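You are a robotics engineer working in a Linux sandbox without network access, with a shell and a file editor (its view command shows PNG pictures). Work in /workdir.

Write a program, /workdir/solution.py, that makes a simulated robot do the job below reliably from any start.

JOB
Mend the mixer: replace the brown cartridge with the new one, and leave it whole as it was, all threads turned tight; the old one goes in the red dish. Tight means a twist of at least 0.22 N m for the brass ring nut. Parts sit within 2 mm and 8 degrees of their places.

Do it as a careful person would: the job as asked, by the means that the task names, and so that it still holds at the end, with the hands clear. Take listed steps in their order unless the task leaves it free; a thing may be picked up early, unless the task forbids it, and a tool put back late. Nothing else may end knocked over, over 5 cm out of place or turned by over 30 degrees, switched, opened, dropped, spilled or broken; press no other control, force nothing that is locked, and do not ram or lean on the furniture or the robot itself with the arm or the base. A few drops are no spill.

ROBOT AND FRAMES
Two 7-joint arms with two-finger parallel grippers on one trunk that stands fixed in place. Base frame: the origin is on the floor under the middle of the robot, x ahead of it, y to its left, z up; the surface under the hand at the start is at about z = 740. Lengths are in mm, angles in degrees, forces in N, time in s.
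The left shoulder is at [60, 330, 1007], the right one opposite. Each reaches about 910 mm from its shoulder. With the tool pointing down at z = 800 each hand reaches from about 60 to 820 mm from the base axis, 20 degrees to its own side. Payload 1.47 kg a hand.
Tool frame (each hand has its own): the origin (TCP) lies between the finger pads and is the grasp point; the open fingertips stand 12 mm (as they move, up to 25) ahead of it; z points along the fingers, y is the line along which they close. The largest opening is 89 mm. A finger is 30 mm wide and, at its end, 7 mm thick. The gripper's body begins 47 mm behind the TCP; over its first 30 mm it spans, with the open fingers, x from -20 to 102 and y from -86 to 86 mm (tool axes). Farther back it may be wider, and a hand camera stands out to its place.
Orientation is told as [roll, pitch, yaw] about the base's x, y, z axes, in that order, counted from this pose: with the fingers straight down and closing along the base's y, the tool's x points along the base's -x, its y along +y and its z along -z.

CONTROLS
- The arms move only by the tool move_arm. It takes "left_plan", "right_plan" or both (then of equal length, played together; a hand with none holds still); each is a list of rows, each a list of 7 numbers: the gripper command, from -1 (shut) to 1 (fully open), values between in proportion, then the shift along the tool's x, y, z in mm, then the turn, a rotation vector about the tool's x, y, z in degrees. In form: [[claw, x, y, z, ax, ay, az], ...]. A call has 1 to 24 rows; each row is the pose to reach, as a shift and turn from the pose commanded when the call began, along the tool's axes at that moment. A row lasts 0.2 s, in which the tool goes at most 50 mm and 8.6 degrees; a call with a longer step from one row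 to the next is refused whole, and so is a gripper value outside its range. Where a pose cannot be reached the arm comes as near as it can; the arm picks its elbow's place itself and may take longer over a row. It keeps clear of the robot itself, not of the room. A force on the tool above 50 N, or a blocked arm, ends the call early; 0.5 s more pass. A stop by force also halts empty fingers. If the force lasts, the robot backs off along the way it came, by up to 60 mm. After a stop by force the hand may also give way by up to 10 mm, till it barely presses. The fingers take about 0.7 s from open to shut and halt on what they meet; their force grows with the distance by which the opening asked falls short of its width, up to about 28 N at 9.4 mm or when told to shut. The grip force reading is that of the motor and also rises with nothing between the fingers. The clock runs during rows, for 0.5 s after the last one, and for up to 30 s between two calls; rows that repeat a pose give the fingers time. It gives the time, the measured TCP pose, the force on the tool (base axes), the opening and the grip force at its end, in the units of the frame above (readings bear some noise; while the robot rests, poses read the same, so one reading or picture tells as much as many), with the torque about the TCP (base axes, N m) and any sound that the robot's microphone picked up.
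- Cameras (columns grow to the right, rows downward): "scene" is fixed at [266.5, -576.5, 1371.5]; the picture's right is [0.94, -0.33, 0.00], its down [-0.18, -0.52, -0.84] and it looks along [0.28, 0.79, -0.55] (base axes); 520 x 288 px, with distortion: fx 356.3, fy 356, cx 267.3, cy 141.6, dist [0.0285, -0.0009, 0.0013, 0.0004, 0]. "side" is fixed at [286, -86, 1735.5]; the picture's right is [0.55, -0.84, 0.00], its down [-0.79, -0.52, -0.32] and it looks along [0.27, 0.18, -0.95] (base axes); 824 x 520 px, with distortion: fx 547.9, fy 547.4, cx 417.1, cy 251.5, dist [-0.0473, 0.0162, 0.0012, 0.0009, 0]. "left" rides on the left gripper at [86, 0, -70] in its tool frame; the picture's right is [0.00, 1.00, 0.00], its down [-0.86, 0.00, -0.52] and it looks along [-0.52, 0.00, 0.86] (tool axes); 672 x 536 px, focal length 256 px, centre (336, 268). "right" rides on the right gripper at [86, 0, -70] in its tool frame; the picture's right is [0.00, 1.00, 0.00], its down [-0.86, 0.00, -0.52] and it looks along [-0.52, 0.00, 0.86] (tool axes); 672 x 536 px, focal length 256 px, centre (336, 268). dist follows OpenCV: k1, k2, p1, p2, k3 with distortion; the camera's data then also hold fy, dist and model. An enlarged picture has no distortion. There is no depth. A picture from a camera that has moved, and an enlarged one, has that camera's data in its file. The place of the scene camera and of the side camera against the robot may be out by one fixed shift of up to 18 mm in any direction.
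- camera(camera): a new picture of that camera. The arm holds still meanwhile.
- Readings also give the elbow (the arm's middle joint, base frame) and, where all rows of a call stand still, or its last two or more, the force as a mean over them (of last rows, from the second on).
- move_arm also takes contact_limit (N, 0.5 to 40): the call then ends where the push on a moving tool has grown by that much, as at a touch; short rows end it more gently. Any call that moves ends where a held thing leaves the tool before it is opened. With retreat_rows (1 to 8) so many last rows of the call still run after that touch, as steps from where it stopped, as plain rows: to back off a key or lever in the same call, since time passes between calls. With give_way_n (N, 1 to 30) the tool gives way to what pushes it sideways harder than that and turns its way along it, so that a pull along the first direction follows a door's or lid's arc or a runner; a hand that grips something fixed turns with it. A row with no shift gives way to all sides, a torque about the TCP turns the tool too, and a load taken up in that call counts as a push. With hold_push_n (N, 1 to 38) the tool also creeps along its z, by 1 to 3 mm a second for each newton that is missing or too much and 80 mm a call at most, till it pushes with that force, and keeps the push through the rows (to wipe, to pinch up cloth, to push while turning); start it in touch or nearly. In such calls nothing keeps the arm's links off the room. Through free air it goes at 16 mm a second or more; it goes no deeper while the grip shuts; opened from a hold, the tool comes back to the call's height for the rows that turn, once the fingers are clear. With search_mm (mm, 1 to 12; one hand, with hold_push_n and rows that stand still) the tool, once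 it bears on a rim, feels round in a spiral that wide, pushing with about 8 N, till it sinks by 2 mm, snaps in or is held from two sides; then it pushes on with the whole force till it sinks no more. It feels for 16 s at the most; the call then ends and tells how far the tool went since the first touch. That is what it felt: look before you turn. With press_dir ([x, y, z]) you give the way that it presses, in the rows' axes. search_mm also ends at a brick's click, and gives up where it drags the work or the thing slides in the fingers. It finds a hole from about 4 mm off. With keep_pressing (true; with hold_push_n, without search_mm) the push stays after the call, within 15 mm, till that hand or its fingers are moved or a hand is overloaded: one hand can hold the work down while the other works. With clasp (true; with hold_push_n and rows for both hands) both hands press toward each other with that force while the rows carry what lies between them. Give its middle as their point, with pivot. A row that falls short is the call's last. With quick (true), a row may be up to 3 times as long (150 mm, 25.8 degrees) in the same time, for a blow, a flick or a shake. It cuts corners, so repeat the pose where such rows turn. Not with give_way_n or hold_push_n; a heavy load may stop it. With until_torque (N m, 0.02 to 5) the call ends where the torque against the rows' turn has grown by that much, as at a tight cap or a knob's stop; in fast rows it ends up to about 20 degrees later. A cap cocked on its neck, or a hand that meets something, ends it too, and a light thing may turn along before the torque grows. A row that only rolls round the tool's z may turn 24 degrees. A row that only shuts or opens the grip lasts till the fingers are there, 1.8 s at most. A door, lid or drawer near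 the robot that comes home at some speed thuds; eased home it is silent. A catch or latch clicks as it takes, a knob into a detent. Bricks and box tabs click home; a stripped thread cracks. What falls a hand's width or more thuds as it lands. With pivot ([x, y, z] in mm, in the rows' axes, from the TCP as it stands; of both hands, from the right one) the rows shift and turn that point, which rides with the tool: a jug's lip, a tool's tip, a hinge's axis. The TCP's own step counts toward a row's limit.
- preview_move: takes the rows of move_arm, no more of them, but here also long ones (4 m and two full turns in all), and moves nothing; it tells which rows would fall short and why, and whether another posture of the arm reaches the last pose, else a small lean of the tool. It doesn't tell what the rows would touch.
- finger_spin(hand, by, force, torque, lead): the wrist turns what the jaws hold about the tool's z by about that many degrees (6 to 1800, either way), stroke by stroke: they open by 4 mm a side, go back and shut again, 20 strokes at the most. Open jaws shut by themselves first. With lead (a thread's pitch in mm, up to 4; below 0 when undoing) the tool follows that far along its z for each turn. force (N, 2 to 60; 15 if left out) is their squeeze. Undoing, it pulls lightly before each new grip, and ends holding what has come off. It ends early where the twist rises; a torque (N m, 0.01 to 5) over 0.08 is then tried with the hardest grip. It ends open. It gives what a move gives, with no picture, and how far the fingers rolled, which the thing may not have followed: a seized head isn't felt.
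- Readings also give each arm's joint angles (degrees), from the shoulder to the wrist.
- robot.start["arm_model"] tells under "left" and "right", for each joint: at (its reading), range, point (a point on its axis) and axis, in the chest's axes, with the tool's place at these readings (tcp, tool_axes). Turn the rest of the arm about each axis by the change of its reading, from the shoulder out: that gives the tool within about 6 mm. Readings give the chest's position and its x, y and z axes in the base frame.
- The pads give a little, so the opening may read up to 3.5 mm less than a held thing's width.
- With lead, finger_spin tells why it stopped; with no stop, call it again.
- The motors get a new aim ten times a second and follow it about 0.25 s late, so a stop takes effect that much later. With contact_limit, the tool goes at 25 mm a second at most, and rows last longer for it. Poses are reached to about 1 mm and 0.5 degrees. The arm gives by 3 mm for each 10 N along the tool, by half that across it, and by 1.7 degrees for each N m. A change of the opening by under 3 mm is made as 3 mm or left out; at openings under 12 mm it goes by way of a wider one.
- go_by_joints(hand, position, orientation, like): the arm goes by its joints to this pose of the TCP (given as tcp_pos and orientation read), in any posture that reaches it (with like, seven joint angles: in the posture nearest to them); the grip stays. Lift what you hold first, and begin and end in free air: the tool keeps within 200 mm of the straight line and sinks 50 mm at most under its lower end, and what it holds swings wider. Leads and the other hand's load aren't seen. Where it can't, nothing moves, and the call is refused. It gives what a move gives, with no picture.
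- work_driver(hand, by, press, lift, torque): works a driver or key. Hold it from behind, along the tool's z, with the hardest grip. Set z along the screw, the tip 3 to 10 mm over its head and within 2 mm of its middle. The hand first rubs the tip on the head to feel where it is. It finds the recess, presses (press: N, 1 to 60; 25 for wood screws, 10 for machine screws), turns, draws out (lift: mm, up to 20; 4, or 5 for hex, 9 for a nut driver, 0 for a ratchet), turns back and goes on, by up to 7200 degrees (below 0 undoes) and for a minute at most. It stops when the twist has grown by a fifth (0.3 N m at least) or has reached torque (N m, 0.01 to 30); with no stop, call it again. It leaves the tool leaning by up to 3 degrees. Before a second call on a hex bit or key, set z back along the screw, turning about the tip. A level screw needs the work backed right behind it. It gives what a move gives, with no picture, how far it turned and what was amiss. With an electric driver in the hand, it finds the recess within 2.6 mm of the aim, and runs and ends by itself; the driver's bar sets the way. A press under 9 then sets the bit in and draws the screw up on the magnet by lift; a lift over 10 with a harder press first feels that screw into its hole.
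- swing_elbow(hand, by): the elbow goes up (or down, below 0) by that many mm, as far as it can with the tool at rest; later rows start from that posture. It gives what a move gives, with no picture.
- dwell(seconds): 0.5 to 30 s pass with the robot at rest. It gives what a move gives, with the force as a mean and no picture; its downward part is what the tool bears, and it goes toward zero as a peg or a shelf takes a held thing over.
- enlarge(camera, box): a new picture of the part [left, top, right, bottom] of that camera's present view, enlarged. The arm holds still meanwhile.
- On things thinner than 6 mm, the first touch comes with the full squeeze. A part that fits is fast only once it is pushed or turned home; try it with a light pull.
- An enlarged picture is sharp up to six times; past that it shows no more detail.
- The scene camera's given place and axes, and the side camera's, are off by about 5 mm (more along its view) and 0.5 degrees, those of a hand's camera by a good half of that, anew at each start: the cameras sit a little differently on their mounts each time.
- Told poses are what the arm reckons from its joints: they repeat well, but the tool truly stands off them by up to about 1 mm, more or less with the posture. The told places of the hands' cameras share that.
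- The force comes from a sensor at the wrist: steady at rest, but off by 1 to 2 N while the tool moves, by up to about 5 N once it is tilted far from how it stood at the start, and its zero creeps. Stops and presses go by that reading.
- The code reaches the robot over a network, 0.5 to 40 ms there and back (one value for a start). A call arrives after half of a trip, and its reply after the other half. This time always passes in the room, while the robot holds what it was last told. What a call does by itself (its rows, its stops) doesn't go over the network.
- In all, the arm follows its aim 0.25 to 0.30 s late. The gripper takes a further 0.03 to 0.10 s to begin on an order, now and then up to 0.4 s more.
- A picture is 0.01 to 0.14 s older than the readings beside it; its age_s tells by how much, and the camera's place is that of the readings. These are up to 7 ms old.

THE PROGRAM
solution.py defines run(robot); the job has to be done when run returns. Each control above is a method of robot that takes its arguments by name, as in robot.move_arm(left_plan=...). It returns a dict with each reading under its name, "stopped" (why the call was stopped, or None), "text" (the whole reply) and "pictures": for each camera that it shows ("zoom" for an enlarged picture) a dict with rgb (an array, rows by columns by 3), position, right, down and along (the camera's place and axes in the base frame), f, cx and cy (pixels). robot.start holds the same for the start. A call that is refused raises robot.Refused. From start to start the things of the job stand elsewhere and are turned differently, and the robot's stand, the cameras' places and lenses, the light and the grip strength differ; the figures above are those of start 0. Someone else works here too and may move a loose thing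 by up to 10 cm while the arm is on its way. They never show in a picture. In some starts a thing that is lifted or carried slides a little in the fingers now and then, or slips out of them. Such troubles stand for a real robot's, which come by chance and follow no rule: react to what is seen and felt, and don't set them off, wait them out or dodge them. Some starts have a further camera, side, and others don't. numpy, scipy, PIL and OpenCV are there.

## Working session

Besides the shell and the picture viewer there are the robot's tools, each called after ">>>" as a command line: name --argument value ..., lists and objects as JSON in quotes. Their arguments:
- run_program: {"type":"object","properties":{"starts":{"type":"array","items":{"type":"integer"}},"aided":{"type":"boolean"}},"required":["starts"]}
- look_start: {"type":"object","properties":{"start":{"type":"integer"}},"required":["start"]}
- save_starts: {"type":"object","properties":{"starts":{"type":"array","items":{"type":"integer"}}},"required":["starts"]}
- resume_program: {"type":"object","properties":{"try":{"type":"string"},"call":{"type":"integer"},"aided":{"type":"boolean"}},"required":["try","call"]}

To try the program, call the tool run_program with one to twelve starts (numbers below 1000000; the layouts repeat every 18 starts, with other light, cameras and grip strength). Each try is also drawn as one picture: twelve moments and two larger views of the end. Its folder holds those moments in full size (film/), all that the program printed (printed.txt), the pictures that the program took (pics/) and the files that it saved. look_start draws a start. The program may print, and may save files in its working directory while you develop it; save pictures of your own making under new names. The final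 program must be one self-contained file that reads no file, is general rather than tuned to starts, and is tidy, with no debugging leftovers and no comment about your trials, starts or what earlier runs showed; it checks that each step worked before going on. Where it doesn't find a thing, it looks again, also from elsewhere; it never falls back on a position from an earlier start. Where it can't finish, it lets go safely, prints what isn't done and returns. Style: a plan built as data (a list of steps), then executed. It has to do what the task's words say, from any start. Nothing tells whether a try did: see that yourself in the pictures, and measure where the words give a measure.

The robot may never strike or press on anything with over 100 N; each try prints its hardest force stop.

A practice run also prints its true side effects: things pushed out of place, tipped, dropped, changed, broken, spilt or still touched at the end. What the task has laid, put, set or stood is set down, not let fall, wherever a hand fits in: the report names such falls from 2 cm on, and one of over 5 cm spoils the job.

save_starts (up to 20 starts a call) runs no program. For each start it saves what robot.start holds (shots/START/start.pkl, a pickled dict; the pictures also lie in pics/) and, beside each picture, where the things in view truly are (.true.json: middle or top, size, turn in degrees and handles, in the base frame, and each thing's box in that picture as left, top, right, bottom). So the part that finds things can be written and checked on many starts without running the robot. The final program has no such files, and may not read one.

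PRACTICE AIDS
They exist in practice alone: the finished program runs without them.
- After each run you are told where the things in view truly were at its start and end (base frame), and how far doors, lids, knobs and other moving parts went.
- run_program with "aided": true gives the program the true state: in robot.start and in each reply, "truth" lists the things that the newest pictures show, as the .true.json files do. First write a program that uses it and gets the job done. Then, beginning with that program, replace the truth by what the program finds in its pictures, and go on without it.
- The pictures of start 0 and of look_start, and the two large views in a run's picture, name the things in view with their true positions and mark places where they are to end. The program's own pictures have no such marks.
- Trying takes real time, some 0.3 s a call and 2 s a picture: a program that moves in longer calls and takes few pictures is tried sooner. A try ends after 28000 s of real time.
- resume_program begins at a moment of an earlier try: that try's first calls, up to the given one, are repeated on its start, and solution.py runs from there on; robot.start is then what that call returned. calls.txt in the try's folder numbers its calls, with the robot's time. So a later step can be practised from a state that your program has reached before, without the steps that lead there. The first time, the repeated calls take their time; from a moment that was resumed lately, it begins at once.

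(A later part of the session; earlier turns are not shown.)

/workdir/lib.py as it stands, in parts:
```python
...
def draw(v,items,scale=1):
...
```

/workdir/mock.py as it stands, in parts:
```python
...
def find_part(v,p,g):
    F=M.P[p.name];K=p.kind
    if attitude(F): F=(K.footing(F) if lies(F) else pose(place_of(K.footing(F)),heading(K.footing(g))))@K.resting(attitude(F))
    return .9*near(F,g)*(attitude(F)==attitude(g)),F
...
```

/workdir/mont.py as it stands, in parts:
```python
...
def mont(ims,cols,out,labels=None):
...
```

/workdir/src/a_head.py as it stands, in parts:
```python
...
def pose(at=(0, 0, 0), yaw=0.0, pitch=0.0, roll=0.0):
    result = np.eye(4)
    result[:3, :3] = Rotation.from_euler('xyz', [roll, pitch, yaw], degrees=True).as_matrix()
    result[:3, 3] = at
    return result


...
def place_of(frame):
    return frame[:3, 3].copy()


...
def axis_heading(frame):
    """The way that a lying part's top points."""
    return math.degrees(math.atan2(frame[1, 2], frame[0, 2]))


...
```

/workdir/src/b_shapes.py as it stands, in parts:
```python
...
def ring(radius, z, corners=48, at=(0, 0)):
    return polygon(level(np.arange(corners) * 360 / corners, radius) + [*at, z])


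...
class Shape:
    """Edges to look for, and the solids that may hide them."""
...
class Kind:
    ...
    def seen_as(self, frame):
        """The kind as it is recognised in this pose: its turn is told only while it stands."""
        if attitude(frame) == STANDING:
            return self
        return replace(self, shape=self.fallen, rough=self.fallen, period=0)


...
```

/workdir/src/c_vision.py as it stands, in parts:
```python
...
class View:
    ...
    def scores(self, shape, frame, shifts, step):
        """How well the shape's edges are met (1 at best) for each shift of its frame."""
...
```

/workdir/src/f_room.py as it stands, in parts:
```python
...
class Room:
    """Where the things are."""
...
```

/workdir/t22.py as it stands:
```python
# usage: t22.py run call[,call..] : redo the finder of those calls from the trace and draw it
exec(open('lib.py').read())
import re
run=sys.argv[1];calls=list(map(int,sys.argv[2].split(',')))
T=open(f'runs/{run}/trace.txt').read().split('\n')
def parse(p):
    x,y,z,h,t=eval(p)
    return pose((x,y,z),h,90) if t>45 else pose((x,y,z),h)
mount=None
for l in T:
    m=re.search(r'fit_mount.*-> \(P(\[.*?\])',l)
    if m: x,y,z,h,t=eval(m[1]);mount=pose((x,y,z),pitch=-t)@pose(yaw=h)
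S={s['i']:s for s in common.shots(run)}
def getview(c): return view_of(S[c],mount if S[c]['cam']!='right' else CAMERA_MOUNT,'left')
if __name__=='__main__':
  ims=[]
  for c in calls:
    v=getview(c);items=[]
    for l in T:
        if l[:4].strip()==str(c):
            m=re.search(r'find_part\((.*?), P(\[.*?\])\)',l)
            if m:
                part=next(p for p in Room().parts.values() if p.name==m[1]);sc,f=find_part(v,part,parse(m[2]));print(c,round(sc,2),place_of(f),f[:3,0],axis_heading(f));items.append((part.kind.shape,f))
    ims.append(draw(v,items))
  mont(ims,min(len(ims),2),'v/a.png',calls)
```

```bash
cd /workdir; n=$(grep -n "lay dome" runs/017_start25/trace.txt | head -1 | cut -d: -f1); tail -n +$n runs/017_start25/trace.txt | cut -c1-215 | grep -v "INHAND\|CONF"
```

```text
 104  183.9 carry_out(lay dome)
 104  183.9   turning_places(dome, 1) -> list384
 104  183.9   choose(dome, list384) -> Move(181 left hold T[2.3, -8.5, 29.9, -75.0, 51.0, 0.0] -> P[495.8, 436.4, 773.5, 40.0, 90.0])
 104  183.9   pick(dome, Move(181 left hold T[2.3, -8.5, 29.9, -75.0, 51.0, 0.0] -> P[495.8, 436.4, 773.5, 40.0, 90.0]))
 106  195.2     travel(left, T[500.8, 451.4, 808.1, 105.0, 51.0, -0.0], 69.20) -> None at T[500.7, 451.6, 808.2, 104.9, 50.9, -0.2] w 69.6 F [0.2, 0.0, -0.3] tw -0.05 poppop
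 107  195.2     find_part(dome, P[503.0, 443.0, 749.2, 180.0, 0.0]) -> (0.92, P[503.3, 443.1, 749.4, 180.0, 0.0])
 107  195.2     settle(left, T[501.0, 451.6, 808.2, 105.0, 51.0, -0.0], 1.20) -> None at T[500.7, 451.6, 808.2, 104.9, 50.9, -0.2] w 69.6 F [0.2, 0.0, -0.3] tw -0.05 poppop
 108  197.1     touch(left, T[501.0, 451.6, 779.2, 105.0, 51.0, -0.0], 5, 5) -> False at T[501.8, 451.4, 779.4, 105.0, 50.9, -0.1] w 69.6 F [0.5, 0.1, 0.0] tw -0.08 poppop
 109  197.1     find_part(dome, P[503.3, 443.1, 749.4, 180.0, 0.0]) -> (0.89, P[503.4, 442.9, 749.3, 180.0, 0.0])
 112  199.4     settle(left, T[501.1, 451.3, 779.2, 105.0, 51.0, -0.0]) -> None at T[501.7, 450.6, 779.7, 104.5, 50.9, -0.1] w 69.6 F [0.2, 0.2, -0.2] tw -0.05 poppop
 113  200.8     grip(left, 0) -> None at T[501.6, 450.7, 779.6, 104.5, 50.9, -0.1] w 48.8 F [0.2, 0.1, -0.2] tw -0.04 poppop
 113  200.8     lift(left, dome, 35.00)
 114  203.1       touch(left, T[501.1, 451.3, 814.2, 105.0, 51.0, 0.0], 16, 4) -> False at T[501.9, 451.2, 815.0, 104.5, 50.9, -0.1] w 48.8 F [0.2, 0.2, -0.7] tw -0.06 poppop
 115  203.1   = pick -> True
 115  203.1   put(left)
 117  209.4     travel(left, T[518.8, 456.1, 816.5, -140.4, -39.1, 0.5]) -> None at T[519.6, 455.2, 816.8, -140.8, -39.1, 0.3] w 48.8 F [-0.1, 0.2, -0.5] tw 0.02 poppop
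 120  214.2     touch(left, T[518.8, 456.1, 770.5, -140.4, -39.1, 0.5], 3, 2.50) -> True at T[519.3, 455.6, 780.2, -140.8, -39.1, 0.4] w 48.4 F [0.1, 0.4, 0.2] tw 0.04 poppop
 120  214.2     lower(left, T[518.8, 456.1, 781.5, -140.4, -39.1, 0.5], 4) -> -1.33 at T[519.3, 455.6, 780.2, -140.8, -39.1, 0.4] w 48.4 F [0.1, 0.4, 0.2] tw 0.04 poppop
 120  214.2     release(left, P[495.8, 436.4, 773.5, 40.0, 90.0])
 121  215.3       grip(left, 69.20) -> None at T[519.2, 455.6, 780.1, -140.8, -39.1, 0.4] w 69.6 F [0.1, 0.3, -0.3] tw 0.04 poppop
 123  216.7     find_part(dome, P[495.8, 436.4, 773.5, 40.0, 90.0]) -> (0.78, P[500.8, 429.9, 773.6, 39.5, 90.0])
 123  216.7   = put -> True
 125  225.5   travel(left, T[500.8, 429.9, 959.0, 42.8, 0.0, 0.0], 89.00) -> None at T[501.5, 429.4, 959.4, 43.2, -0.1, 0.4] w 88.4 F [-0.3, 0.1, -0.1] tw 0.00 poppop
 126  225.5   TOUR dome lying P[500.8, 429.9, 773.6, 39.5, 90.0]
 127  225.5   find_part(dome, P[500.8, 429.9, 773.6, 39.5, 90.0]) -> (0.58, P[501.1, 430.4, 773.7, 39.5, 90.0])
 128  229.3   travel(left, T[500.8, 429.9, 959.0, 132.8, 0.0, 0.0], 89.00) -> None at T[501.6, 429.9, 958.7, 132.9, -0.2, 0.2] w 88.4 F [0.1, 0.2, -0.2] tw 0.00 poppop
 129  229.3   TOUR dome lying P[500.8, 429.9, 773.6, 39.5, 90.0]
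 130  229.3   find_part(dome, P[500.8, 429.9, 773.6, 39.5, 90.0]) -> (0.48, P[500.7, 430.2, 773.6, 39.5, 90.0])
 131  233.4   travel(left, T[570.8, 339.9, 959.0, 31.1, 0.0, 0.0], 89.00) -> None at T[571.1, 339.3, 958.9, 31.5, 0.0, 0.1] w 88.4 F [-0.1, 0.2, 0.0] tw 0.00 poppop
 132  233.4   TOUR dome lying P[500.8, 429.9, 773.6, 39.5, 90.0]
 133  233.4   find_part(dome, P[500.8, 429.9, 773.6, 39.5, 90.0]) -> (0.61, P[501.2, 429.9, 773.6, 39.5, 90.0])
 135  242.8   travel(left, T[500.8, 429.9, 959.0, -47.2, 0.0, 0.0], 89.00) -> None at T[501.1, 429.4, 958.6, -47.1, 0.1, 0.1] w 88.4 F [-0.1, 0.1, 0.0] tw 0.00 poppop
 136  242.8   TOUR dome lying P[500.8, 429.9, 773.6, 39.5, 90.0]
 137  242.8   find_part(dome, P[500.8, 429.9, 773.6, 39.5, 90.0]) -> (0.68, P[501.2, 429.7, 773.6, 39.5, 90.0])
 139  249.8   travel(left, T[570.8, 339.9, 959.0, 121.1, 0.0, 0.0], 89.00) -> None at T[571.6, 339.4, 958.8, 121.3, -0.2, 0.0] w 88.4 F [0.0, 0.2, -0.2] tw 0.00 poppop
 140  253.6   travel(left, T[500.8, 429.9, 959.0, -137.2, 0.0, 0.0], 89.00) -> None at T[501.7, 429.5, 959.2, -136.9, 0.0, 0.1] w 88.4 F [-0.2, 0.1, -0.2] tw -0.01 poppop
 141  253.6   TOUR dome lying P[500.8, 429.9, 773.6, 39.5, 90.0]
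 142  253.6   find_part(dome, P[500.8, 429.9, 773.6, 39.5, 90.0]) -> (0.54, P[500.9, 429.8, 773.6, 39.5, 90.1])
 142  253.6   locate(dome)
 142  253.6   parking(dome) -> list288
 142  253.6   choose(dome, list288) -> Move(134 left hold P[-15.2, 4.9, 24.0, -18.0, 105.0] -> P[503.5, 442.8, 749.0, -80.0, 0.0])
 142  253.6   pick(dome, Move(134 left hold P[-15.2, 4.9, 24.0, -18.0, 105.0] -> P[503.5, 442.8, 749.0, -80.0, 0.0]))
 144  263.4     travel(left, T[500.8, 423.5, 850.8, 34.8, -14.2, 18.6], 69.20) -> None at T[500.9, 423.2, 850.3, 35.0, -14.4, 18.7] w 69.6 F [0.2, 0.1, -0.2] tw 0.02 poppop
 145  263.4     find_part(dome, P[500.8, 429.9, 773.6, 39.5, 90.0]) -> (0.74, P[500.7, 429.3, 773.6, 39.5, 90.0])
 145  263.4     settle(left, T[500.8, 423.0, 850.8, 34.8, -14.2, 18.6], 1.20) -> None at T[500.9, 423.2, 850.3, 35.0, -14.4, 18.7] w 69.6 F [0.2, 0.1, -0.2] tw 0.02 poppop
 146  266.8     touch(left, T[500.8, 423.0, 788.8, 34.8, -14.2, 18.6], 5, 5) -> False at T[500.7, 423.0, 788.2, 35.0, -14.4, 18.7] w 69.6 F [-0.2, 0.3, -0.1] tw -0.01 poppop
 147  266.8     find_part(dome, P[500.7, 429.3, 773.6, 39.5, 90.0]) -> (0.83, P[500.3, 429.2, 773.5, 39.2, 90.0])
 150  269.3     settle(left, T[500.3, 422.9, 788.7, 34.5, -14.2, 18.6]) -> None at T[500.8, 422.3, 788.3, 34.5, -14.4, 18.7] w 69.6 F [-0.3, 0.3, 0.1] tw -0.01 poppop
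 151  270.9     grip(left, 0) -> None at T[500.8, 422.3, 788.8, 34.5, -14.4, 18.7] w 48.4 F [-0.5, 0.4, -0.3] tw -0.02 poppop
 151  270.9     lift(left, dome, 35.00)
 152  273.2       touch(left, T[500.3, 422.9, 823.7, 34.5, -14.2, 18.6], 16, 4) -> False at T[500.8, 422.9, 823.4, 34.5, -14.4, 18.6] w 48.4 F [-0.2, 0.4, -0.6] tw -0.01 poppop
 153  273.2   = pick -> True
 153  273.2   put(left)
 153  273.2     parking(dome) -> list288
 154  278.7     travel(left, P[506.5, 458.9, 808.0, -98.1, 105.1]) -> None at P[507.3, 458.2, 808.2, -98.3, 105.2] w 48.4 F [0.0, 0.4, -0.3] tw 0.00 poppop
 155  278.7     parking(dome) -> list288
 157  283.2     touch(left, P[506.5, 458.9, 762.0, -98.1, 105.1], 3, 2.50) -> True at P[506.5, 459.2, 774.1, -98.2, 105.2] w 48.4 F [-0.1, 0.2, 0.3] tw 0.03 poppop
 157  283.2     lower(left, P[506.5, 458.9, 773.0, -98.1, 105.1], 4) -> 1.13 at P[506.5, 459.2, 774.1, -98.2, 105.2] w 48.4 F [-0.1, 0.2, 0.3] tw 0.03 poppop
 157  283.2     release(left, P[503.5, 442.8, 749.0, -80.0, 0.0])
 158  284.5       grip(left, 69.20) -> None at P[506.5, 459.2, 774.1, -98.2, 105.2] w 69.2 F [-0.1, 0.2, -0.1] tw 0.02 poppop
 160  285.4     find_part(dome, P[503.5, 442.8, 769.0, 100.0, 180.0]) -> (0.87, P[504.3, 444.4, 769.2, 100.0, 180.0])
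 160  285.4   = put -> True
 161  291.0   travel(left, T[504.3, 444.4, 959.0, 44.4, 0.0, 0.0], 89.00) -> None at T[505.1, 443.7, 958.9, 44.5, 0.0, -0.3] w 88.8 F [0.0, 0.4, -0.3] tw 0.00 poppop
 162  291.0   TOUR dome inverted P[504.3, 444.4, 769.2, 100.0, 180.0]
 163  291.0   find_part(dome, P[504.3, 444.4, 769.2, 100.0, 180.0]) -> (0.86, P[504.8, 444.5, 769.3, 100.0, 180.0])
 164  294.8   travel(left, T[504.3, 444.4, 959.0, 134.4, 0.0, 0.0], 89.00) -> None at T[504.6, 443.9, 959.0, 134.6, 0.1, 0.1] w 88.8 F [-0.3, 0.5, -0.1] tw -0.01 poppop
 165  294.8   TOUR dome inverted P[504.3, 444.4, 769.2, 100.0, 180.0]
 166  294.8   find_part(dome, P[504.3, 444.4, 769.2, 100.0, 180.0]) -> (0.83, P[504.2, 444.7, 769.2, 100.0, 180.0])
 167  298.7   travel(left, T[574.3, 354.4, 959.0, 32.7, 0.0, 0.0], 89.00) -> None at T[575.4, 353.9, 958.5, 32.7, 0.1, 0.1] w 88.8 F [-0.7, 0.2, -0.2] tw 0.00 poppop
 168  298.7   TOUR dome inverted P[504.3, 444.4, 769.2, 100.0, 180.0]
 169  298.7   find_part(dome, P[504.3, 444.4, 769.2, 100.0, 180.0]) -> (0.79, P[505.0, 444.6, 769.2, 100.0, 180.0])
 171  308.0   travel(left, T[504.3, 444.4, 959.0, -45.6, 0.0, 0.0], 89.00) -> None at T[505.0, 443.6, 958.6, -45.4, -0.1, 0.1] w 88.8 F [-0.1, 0.2, -0.2] tw 0.00 poppop
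 172  308.0   TOUR dome inverted P[504.3, 444.4, 769.2, 100.0, 180.0]
 173  308.0   find_part(dome, P[504.3, 444.4, 769.2, 100.0, 180.0]) -> (0.77, P[505.0, 443.9, 769.2, 100.0, 180.0])
 175  315.0   travel(left, T[574.3, 354.4, 959.0, 122.7, 0.0, 0.0], 89.00) -> None at T[574.6, 354.2, 958.3, 122.7, -0.1, 0.3] w 88.8 F [-0.3, 0.4, -0.3] tw -0.01 poppop
 176  318.8   travel(left, T[504.3, 444.4, 959.0, -135.6, 0.0, 0.0], 89.00) -> None at T[504.1, 444.2, 959.2, -135.6, 0.0, 0.1] w 88.8 F [-0.1, 0.0, -0.2] tw 0.00 poppop
 177  318.8   TOUR dome inverted P[504.3, 444.4, 769.2, 100.0, 180.0]
 178  318.8   find_part(dome, P[504.3, 444.4, 769.2, 100.0, 180.0]) -> (0.78, P[504.4, 444.1, 769.2, 100.0, 180.0])
 178  318.8   locate(dome)
 180  326.1     travel(left, T[527.5, 249.5, 959.0, 20.2, 0.0, 0.0], 89.00) -> None at T[527.7, 248.9, 958.7, 20.2, -0.1, 0.0] w 88.8 F [-0.4, 0.4, -0.1] tw 0.00 poppop
 181  326.1     candidates(dome, P[527.5, 249.5, 769.0, 179.9, 0.0], 180) -> list4 cpu 20.6
 182  326.1     find_part(dome, P[475.5, 181.5, 799.5, 90.0, 90.0]) -> (0.58, P[481.4, 182.6, 799.5, 89.9, 90.1])
 183  326.1     find_part(dome, P[505.5, 445.5, 769.0, -0.1, 180.0]) -> (0.72, P[505.3, 444.5, 769.1, -0.1, 179.9])
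 184  326.1     find_part(dome, P[429.5, 365.5, 749.0, 179.9, 0.0]) -> (0.39, P[427.6, 367.6, 749.0, 179.9, 0.0])
 185  326.1     find_part(dome, P[457.5, 197.5, 799.5, -90.0, 90.0]) -> (0.47, P[461.8, 197.2, 799.5, -90.4, 90.0])
 185  326.1 carry_out(lay nut)
 185  326.1   turning_places(ring nut, 1) -> list192
 185  326.1   choose(ring nut, list192) -> Move(186 left hold T[-11.0, -0.0, 30.0, 180.0, 54.0, -0.0] -> P[430.8, 356.1, 769.0, 100.0, 90.0])
 185  326.1   pick(ring nut, Move(186 left hold T[-11.0, -0.0, 30.0, 180.0, 54.0, -0.0] -> P[430.8, 356.1, 769.0, 100.0, 90.0]))
 187  353.7     travel(left, T[423.0, 377.8, 808.8, 120.1, 54.0, -0.0], 60.60) -> None at T[422.7, 377.1, 808.2, 120.0, 54.0, 0.1] w 60.8 F [-0.2, 0.2, 0.1] tw -0.02 poppop
 188  353.7     find_part(ring nut, P[428.5, 368.3, 748.8, -59.9, 0.0]) -> (0.96, P[428.5, 368.0, 748.7, -60.0, 0.0])
 188  353.7     settle(left, T[423.0, 377.5, 808.7, 120.0, 54.0, 0.0], 1.20) -> None at T[422.7, 377.1, 808.2, 120.0, 54.0, 0.1] w 60.8 F [-0.2, 0.2, 0.1] tw -0.02 poppop
 189  355.8     touch(left, T[423.0, 377.5, 778.7, 120.0, 54.0, 0.0], 5, 5) -> False at T[423.3, 376.8, 778.8, 120.1, 54.0, 0.2] w 60.8 F [-0.2, 0.1, -0.1] tw -0.01 poppop
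 190  355.8     find_part(ring nut, P[428.5, 368.0, 748.7, -60.0, 0.0]) -> (0.96, P[428.6, 367.8, 748.4, -60.5, 0.0])
 191  356.8     settle(left, T[423.2, 377.4, 778.4, 119.5, 54.0, 0.0]) -> None at T[423.5, 377.8, 778.7, 119.6, 54.0, 0.2] w 60.8 F [-0.4, 0.4, 0.0] tw -0.01 poppop
 192  358.1     grip(left, 0) -> None at T[423.5, 377.9, 778.7, 119.7, 54.0, 0.2] w 38.8 F [-0.1, 0.4, 0.2] tw -0.04 poppop
 192  358.1     lift(left, ring nut, 35.00)
 193  360.5       touch(left, T[423.2, 377.4, 813.4, 119.5, 54.0, 0.0], 7, 4) -> False at T[422.9, 377.6, 813.4, 119.7, 54.0, 0.2] w 38.8 F [-0.1, 0.5, -0.5] tw -0.04 poppop
 194  360.5   = pick -> True
 194  360.5   put(left)
 196  367.8     travel(left, T[425.1, 385.9, 815.3, -79.8, -36.0, -0.1]) -> None at T[425.0, 386.1, 814.8, -79.7, -36.0, -0.2] w 38.8 F [-0.2, 0.4, -0.5] tw -0.01 poppop
 199  372.4     touch(left, T[425.1, 385.9, 769.3, -79.8, -36.0, -0.1], 3, 2.50) -> True at T[425.1, 386.6, 779.3, -79.8, -36.1, -0.0] w 38.8 F [-0.1, 0.6, 0.4] tw 0.00 poppop
 199  372.4     lower(left, T[425.1, 385.9, 780.3, -79.8, -36.0, -0.1], 4) -> -0.95 at T[425.1, 386.6, 779.3, -79.8, -36.1, -0.0] w 38.8 F [-0.1, 0.6, 0.4] tw 0.00 poppop
 199  372.4     release(left, P[430.8, 356.1, 769.0, 100.0, 90.0])
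 200  373.5       grip(left, 60.60) -> None at T[425.1, 386.6, 779.3, -79.8, -36.1, -0.0] w 60.8 F [-0.2, 0.3, -0.3] tw 0.01 poppop
 202  374.6     find_part(ring nut, P[430.8, 356.1, 769.0, 100.0, 90.0]) -> (0.67, P[429.6, 359.6, 768.8, 100.3, 90.0])
 202  374.6   = put -> True
 204  385.1   travel(left, T[429.6, 359.6, 959.0, 34.6, 0.0, 0.0], 89.00) -> None at T[429.2, 359.4, 959.1, 34.6, -0.1, 0.1] w 88.8 F [-0.2, 0.3, -0.4] tw 0.00 poppop
 205  385.1   TOUR ring nut lying P[429.6, 359.6, 768.8, 100.3, 90.0]
 206  385.1   find_part(ring nut, P[429.6, 359.6, 768.8, 100.3, 90.0]) -> (0.64, P[430.4, 358.2, 768.7, 100.4, 90.0])
 207  388.9   travel(left, T[429.6, 359.6, 959.0, 124.6, 0.0, 0.0], 89.00) -> None at T[429.3, 359.3, 959.0, 124.5, -0.2, 0.1] w 88.8 F [-0.4, 0.3, -0.1] tw 0.01 poppop
 208  388.9   TOUR ring nut lying P[429.6, 359.6, 768.8, 100.3, 90.0]
 209  388.9   find_part(ring nut, P[429.6, 359.6, 768.8, 100.3, 90.0]) -> (0.65, P[430.2, 358.0, 768.7, 100.2, 90.0])
 210  392.9   travel(left, T[499.6, 269.6, 959.0, 22.2, 0.0, 0.0], 89.00) -> None at T[499.4, 269.5, 959.0, 22.1, 0.0, -0.1] w 88.8 F [-0.4, 0.3, 0.0] tw 0.00 poppop
 211  392.9   TOUR ring nut lying P[429.6, 359.6, 768.8, 100.3, 90.0]
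 212  392.9   find_part(ring nut, P[429.6, 359.6, 768.8, 100.3, 90.0]) -> (0.60, P[430.3, 357.5, 768.7, 100.7, 90.0])
 214  402.4   travel(left, T[429.6, 359.6, 959.0, -55.4, 0.0, 0.0], 89.00) -> None at T[429.6, 359.3, 958.7, -55.2, -0.1, -0.1] w 88.8 F [-0.4, 0.3, -0.1] tw 0.00 poppop
 215  402.4   TOUR ring nut lying P[429.6, 359.6, 768.8, 100.3, 90.0]
 216  402.4   find_part(ring nut, P[429.6, 359.6, 768.8, 100.3, 90.0]) -> (0.67, P[430.1, 358.1, 768.7, 100.0, 90.1])
 218  409.4   travel(left, T[499.6, 269.6, 959.0, 112.2, 0.0, 0.0], 89.00) -> None at T[499.7, 269.1, 958.8, 112.2, -0.2, 0.1] w 88.8 F [-0.3, 0.1, 0.0] tw 0.00 poppop
 219  413.2   travel(left, T[429.6, 359.6, 959.0, -145.4, 0.0, 0.0], 89.00) -> None at T[429.0, 358.8, 959.3, -145.3, 0.2, 0.1] w 88.8 F [-0.1, 0.0, 0.0] tw 0.01 poppop
 220  413.2   TOUR ring nut lying P[429.6, 359.6, 768.8, 100.3, 90.0]
 221  413.2   find_part(ring nut, P[429.6, 359.6, 768.8, 100.3, 90.0]) -> (0.64, P[429.7, 358.0, 768.7, 99.9, 90.0])
 221  413.2   locate(ring nut)
 221  413.2   parking(ring nut) -> list288
 221  413.2   choose(ring nut, list288) -> Move(129 right hold T[-17.3, -3.7, 25.3, -168.0, 72.0, -0.0] -> P[429.1, 317.5, 749.0, 0.0, 0.0]) cpu 2.9
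 221  413.2   pick(ring nut, Move(129 right hold T[-17.3, -3.7, 25.3, -168.0, 72.0, -0.0] -> P[429.1, 317.5, 749.0, 0.0, 0.0]))
 223  424.2     travel(left, T[330.0, 330.0, 1097.1, 30.0, 0.0, 0.0]) -> None at T[330.5, 329.2, 1096.7, 30.0, 0.1, -0.1] w 88.8 F [-0.4, 0.2, -0.5] tw -0.01 poppop
 225  432.7     STOP stopped in row 14 (right hand): the force on the tool passed its limit at 57 N (the readings are from after th
 225  432.7     !! travel: Trouble('the right hand was stopped on its way')
 225  432.7   !! pick: Trouble('the right hand was stopped on its way')
 225  432.7 = carry_out -> 
 225  432.7 carry_out(take the hands away)
 229  435.6   settle(left, T[330.0, 330.0, 1097.1, 30.0, 0.0, 0.0]) -> None at T[331.1, 330.7, 1098.0, 30.1, 0.2, -0.2] w 88.4 F [-1.9, 12.7, 5.1] tw 0.37 poppop
 229  435.6   travel(left, T[330.0, 330.0, 1097.1, 30.0, 0.0, 0.0], 89.00) -> None at T[331.1, 330.7, 1098.0, 30.1, 0.2, -0.2] w 88.4 F [-1.9, 12.7, 5.1] tw 0.37 poppop
 232  445.1   settle(right, T[330.0, -330.0, 1097.1, -30.0, 0.0, 0.0]) -> None at T[329.8, -329.7, 1097.0, -30.0, 0.1, -0.1] w 88.8 F [0.1, 0.2, 0.4] tw 0.00 
 232  445.1   travel(right, T[330.0, -330.0, 1097.1, -30.0, 0.0, 0.0], 89.00) -> None at T[329.8, -329.7, 1097.0, -30.0, 0.1, -0.1] w 88.8 F [0.1, 0.2, 0.4] tw 0.00 
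```

View /workdir/runs/017_start25/film.png

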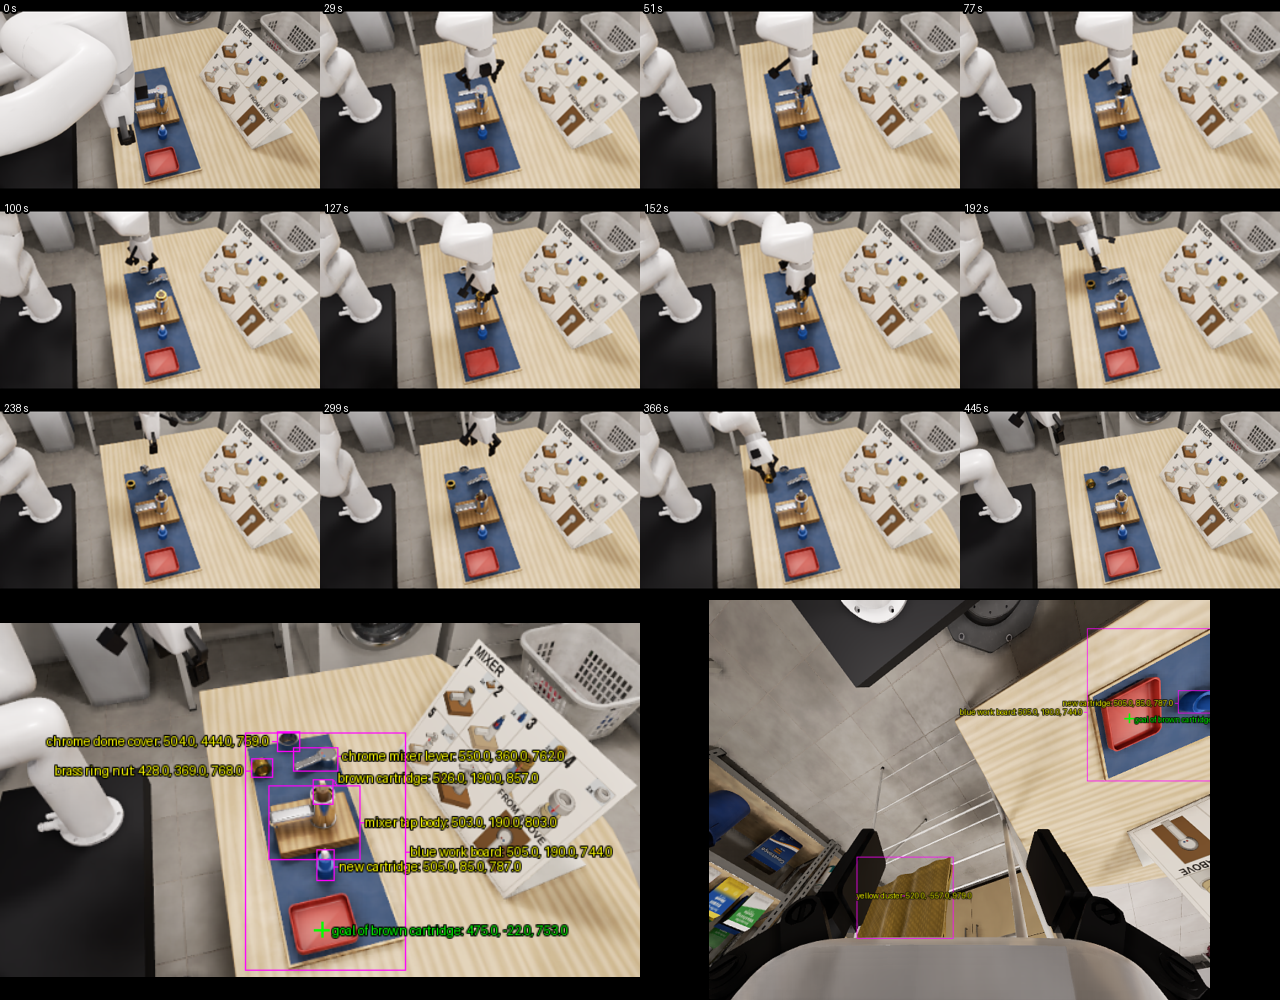

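```bash
cd /workdir; cat > t30.py <<'EOF'
# t30.py run calls [nodraw]: redo find_part for any attitude and draw
import sys
run,calls=sys.argv[1:3];flag=sys.argv[3:];sys.argv=['',run,calls]
exec(open("t22.py").read().split("if __name__")[0])
def parse(p):
    x,y,z,h,t=eval(p)
    return pose((x,y,z),h+180,180) if t>135 else pose((x,y,z),h,90) if t>45 else pose((x,y,z),h)
def items_at(c):
    for l in T:
        if l[:4].strip()==str(c):
            m=re.search(r'find_part\((.*?), P(\[.*?\])\)',l)
            if m: yield next(p for p in Room().parts.values() if p.name==m[1]),parse(m[2])
if __name__=='__main__':
  ims=[]
  for c in calls:
    v=getview(c);items=[]
    for part,g in items_at(c):
        sc,f=find_part(v,part,g);print(c,round(sc,2),place_of(f),axis_heading(f));items.append((part.kind.seen_as(f).shape,f))
    ims.append(draw(v,[] if flag else items))
  mont(ims,min(len(ims),3 if len(ims)>4 else 2),'v/a.png',calls)
EOF
python t30.py 017_start25 123,127,130,133,137,142,145,147,163
```

```text
123 0.78 [501.18 429.36 773.66] 39.72769368979731
127 0.59 [500.29 431.26 773.62] 39.60252585707295
130 0.48 [499.87 429.46 773.57] 39.57943300974249
133 0.61 [500.45 431.03 773.62] 39.64741298565986
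137 0.7 [502.1  430.45 773.52] 39.59689418624273
142 0.54 [501.63 428.86 773.55] 39.64196571588258
145 0.74 [500.46 430.05 773.65] 39.64079128813986
147 0.82 [500.08 429.73 773.64] 39.37578127983397
163 0.86 [503.9  445.41 769.29] 72.21485022968275
```

View /workdir/v/a.png

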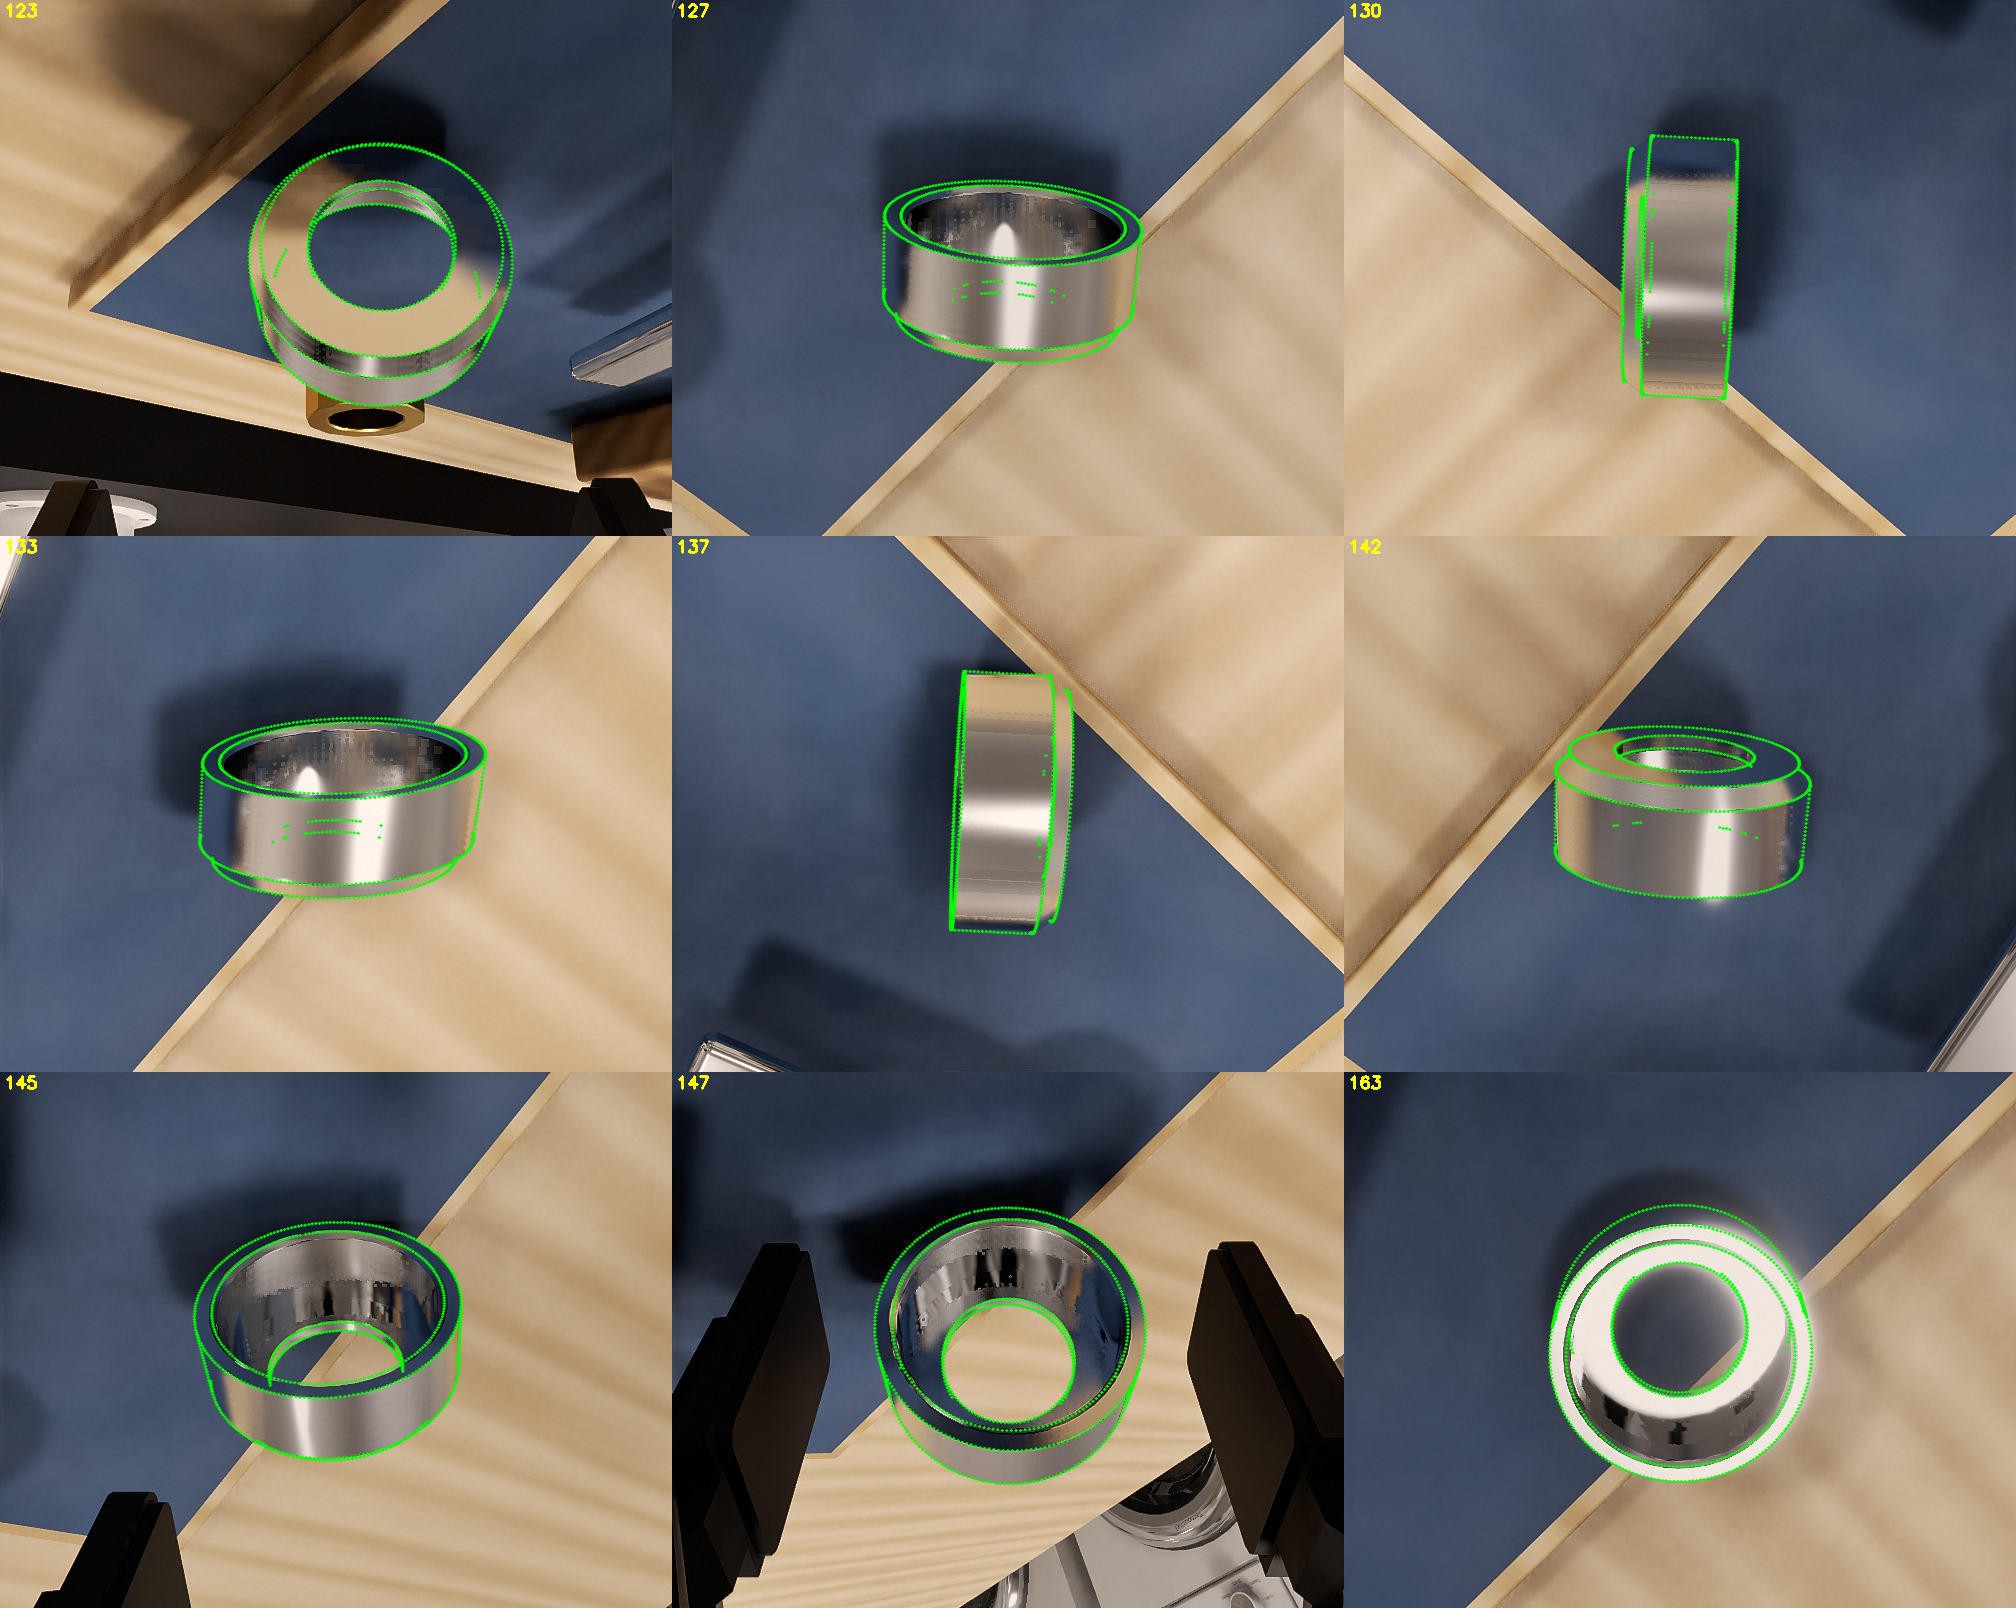

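```bash
cd /workdir; python t30.py 017_start25 202,206,209,212,216,221
```

```text
202 0.66 [430.31 359.7  768.78] 100.58217401782149
206 0.64 [429.76 359.16 768.76] 100.50815003572497
209 0.64 [429.16 357.38 768.79] 100.2354352917982
212 0.6 [429.79 358.69 768.8 ] 100.85611187532074
216 0.67 [431.11 358.71 768.79] 100.02618719707556
221 0.63 [430.37 356.97 768.75] 100.07256712546499
```

View /workdir/v/a.png

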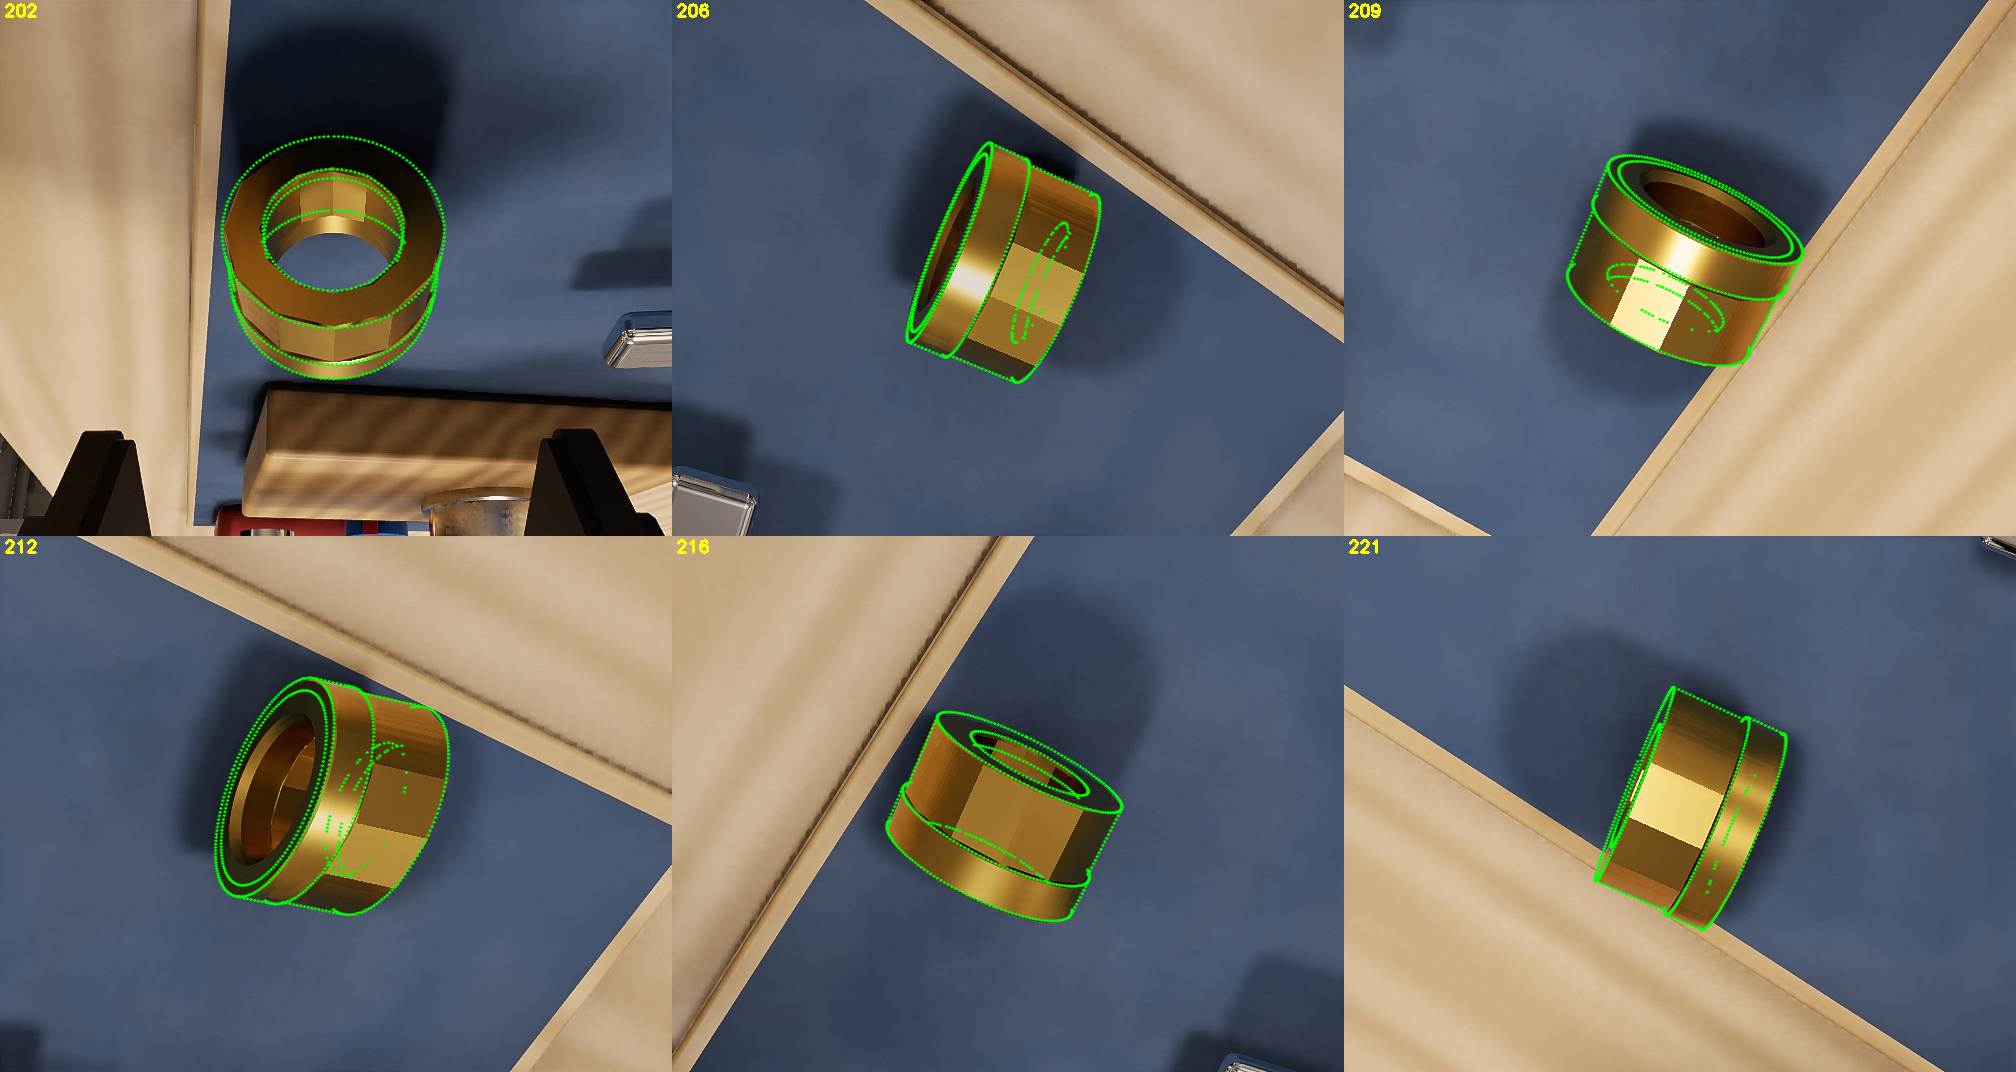

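```bash
cd /workdir; cat > /tmp/t31.py <<'EOF'
import sys
sys.argv=['','017_start25','202,206,209,212,216,221']
exec(open('t30.py').read().rsplit("if __name__",1)[0])
F={}
for c in calls:
    v=getview(c);part,g=next(items_at(c));F[c]=v,find_part(v,part,g)[1]
def table(cs,rs,zs,tubes):
    print('     ',' '.join('%5.1f'%r for r in rs))
    for z in zs: print('%5.1f'%z,' '.join('%5.2f'%np.mean([F[c][0].scores(Shape(ring(r,z),tubes=tubes),F[c][1],np.zeros((1,3)),.3)[0] for c in cs]) for r in rs))
table([209,212],np.arange(11.5,16.6,.5),np.arange(-.5,3.1,.5),[])
table([209,212,206,216],np.arange(19,21.1,.25),np.arange(-.5,1.6,.5),[(13,19,1.6,22)])
table([209,212,206,216,221,202],np.arange(19,21.1,.25),np.arange(6,9.6,.5),[(13,19,1.6,22)])
EOF
python /tmp/t31.py; python t30.py 017_start25 209,212,202,216 x
```

```text
       11.5  12.0  12.5  13.0  13.5  14.0  14.5  15.0  15.5  16.0  16.5
 -0.5 -0.11 -0.05  0.08  0.19  0.31  0.48  0.54  0.49  0.39  0.27  0.16
  0.0 -0.01 -0.05 -0.05 -0.00  0.20  0.51  0.74  0.57  0.40  0.25  0.16
  0.5  0.33  0.21  0.14  0.23  0.30  0.30  0.19  0.19  0.24  0.26  0.28
  1.0  0.53  0.69  0.69  0.38  0.21  0.03 -0.01  0.01  0.12  0.20  0.30
  1.5  0.27  0.40  0.62  0.56  0.35  0.23  0.16  0.13  0.12  0.21  0.30
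  2.0  0.18  0.19  0.22  0.30  0.39  0.40  0.41  0.37  0.33  0.32  0.28
  2.5  0.15  0.17  0.17  0.19  0.24  0.30  0.39  0.41  0.37  0.32  0.25
  3.0  0.16  0.15  0.15  0.19  0.17  0.16  0.19  0.20  0.26  0.21  0.14
       19.0  19.2  19.5  19.8  20.0  20.2  20.5  20.8  21.0
 -0.5  0.56  0.64  0.70  0.74  0.73  0.67  0.59  0.49  0.40
  0.0  0.41  0.54  0.67  0.75  0.79  0.78  0.71  0.61  0.53
  0.5  0.34  0.36  0.39  0.42  0.43  0.46  0.46  0.39  0.34
  1.0  0.21  0.20  0.18  0.17  0.14  0.11  0.10  0.07  0.06
  1.5  0.12  0.10  0.11  0.10  0.10  0.08  0.06  0.02 -0.00
       19.0  19.2  19.5  19.8  20.0  20.2  20.5  20.8  21.0
  6.0  0.06  0.08  0.10  0.12  0.11  0.05  0.00 -0.04 -0.07
  6.5  0.12  0.12  0.12  0.13  0.14  0.09  0.02 -0.03 -0.05
  7.0  0.30  0.32  0.33  0.33  0.33  0.29  0.20  0.12  0.11
  7.5  0.42  0.48  0.53  0.60  0.64  0.63  0.54  0.42  0.34
  8.0  0.57  0.64  0.65  0.64  0.58  0.52  0.47  0.36  0.29
  8.5  0.41  0.48  0.51  0.46  0.43  0.33  0.29  0.19  0.17
  9.0  0.20  0.21  0.19  0.16  0.13  0.09  0.06  0.03  0.03
  9.5  0.05  0.10  0.14  0.15  0.12  0.06  0.05 -0.00 -0.00
209 0.64 [429.16 357.38 768.79] 100.2354352917982
212 0.6 [429.79 358.69 768.8 ] 100.85611187532074
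202 0.66 [430.31 359.7  768.78] 100.58217401782149
216 0.67 [431.11 358.71 768.79] 100.02618719707556
```

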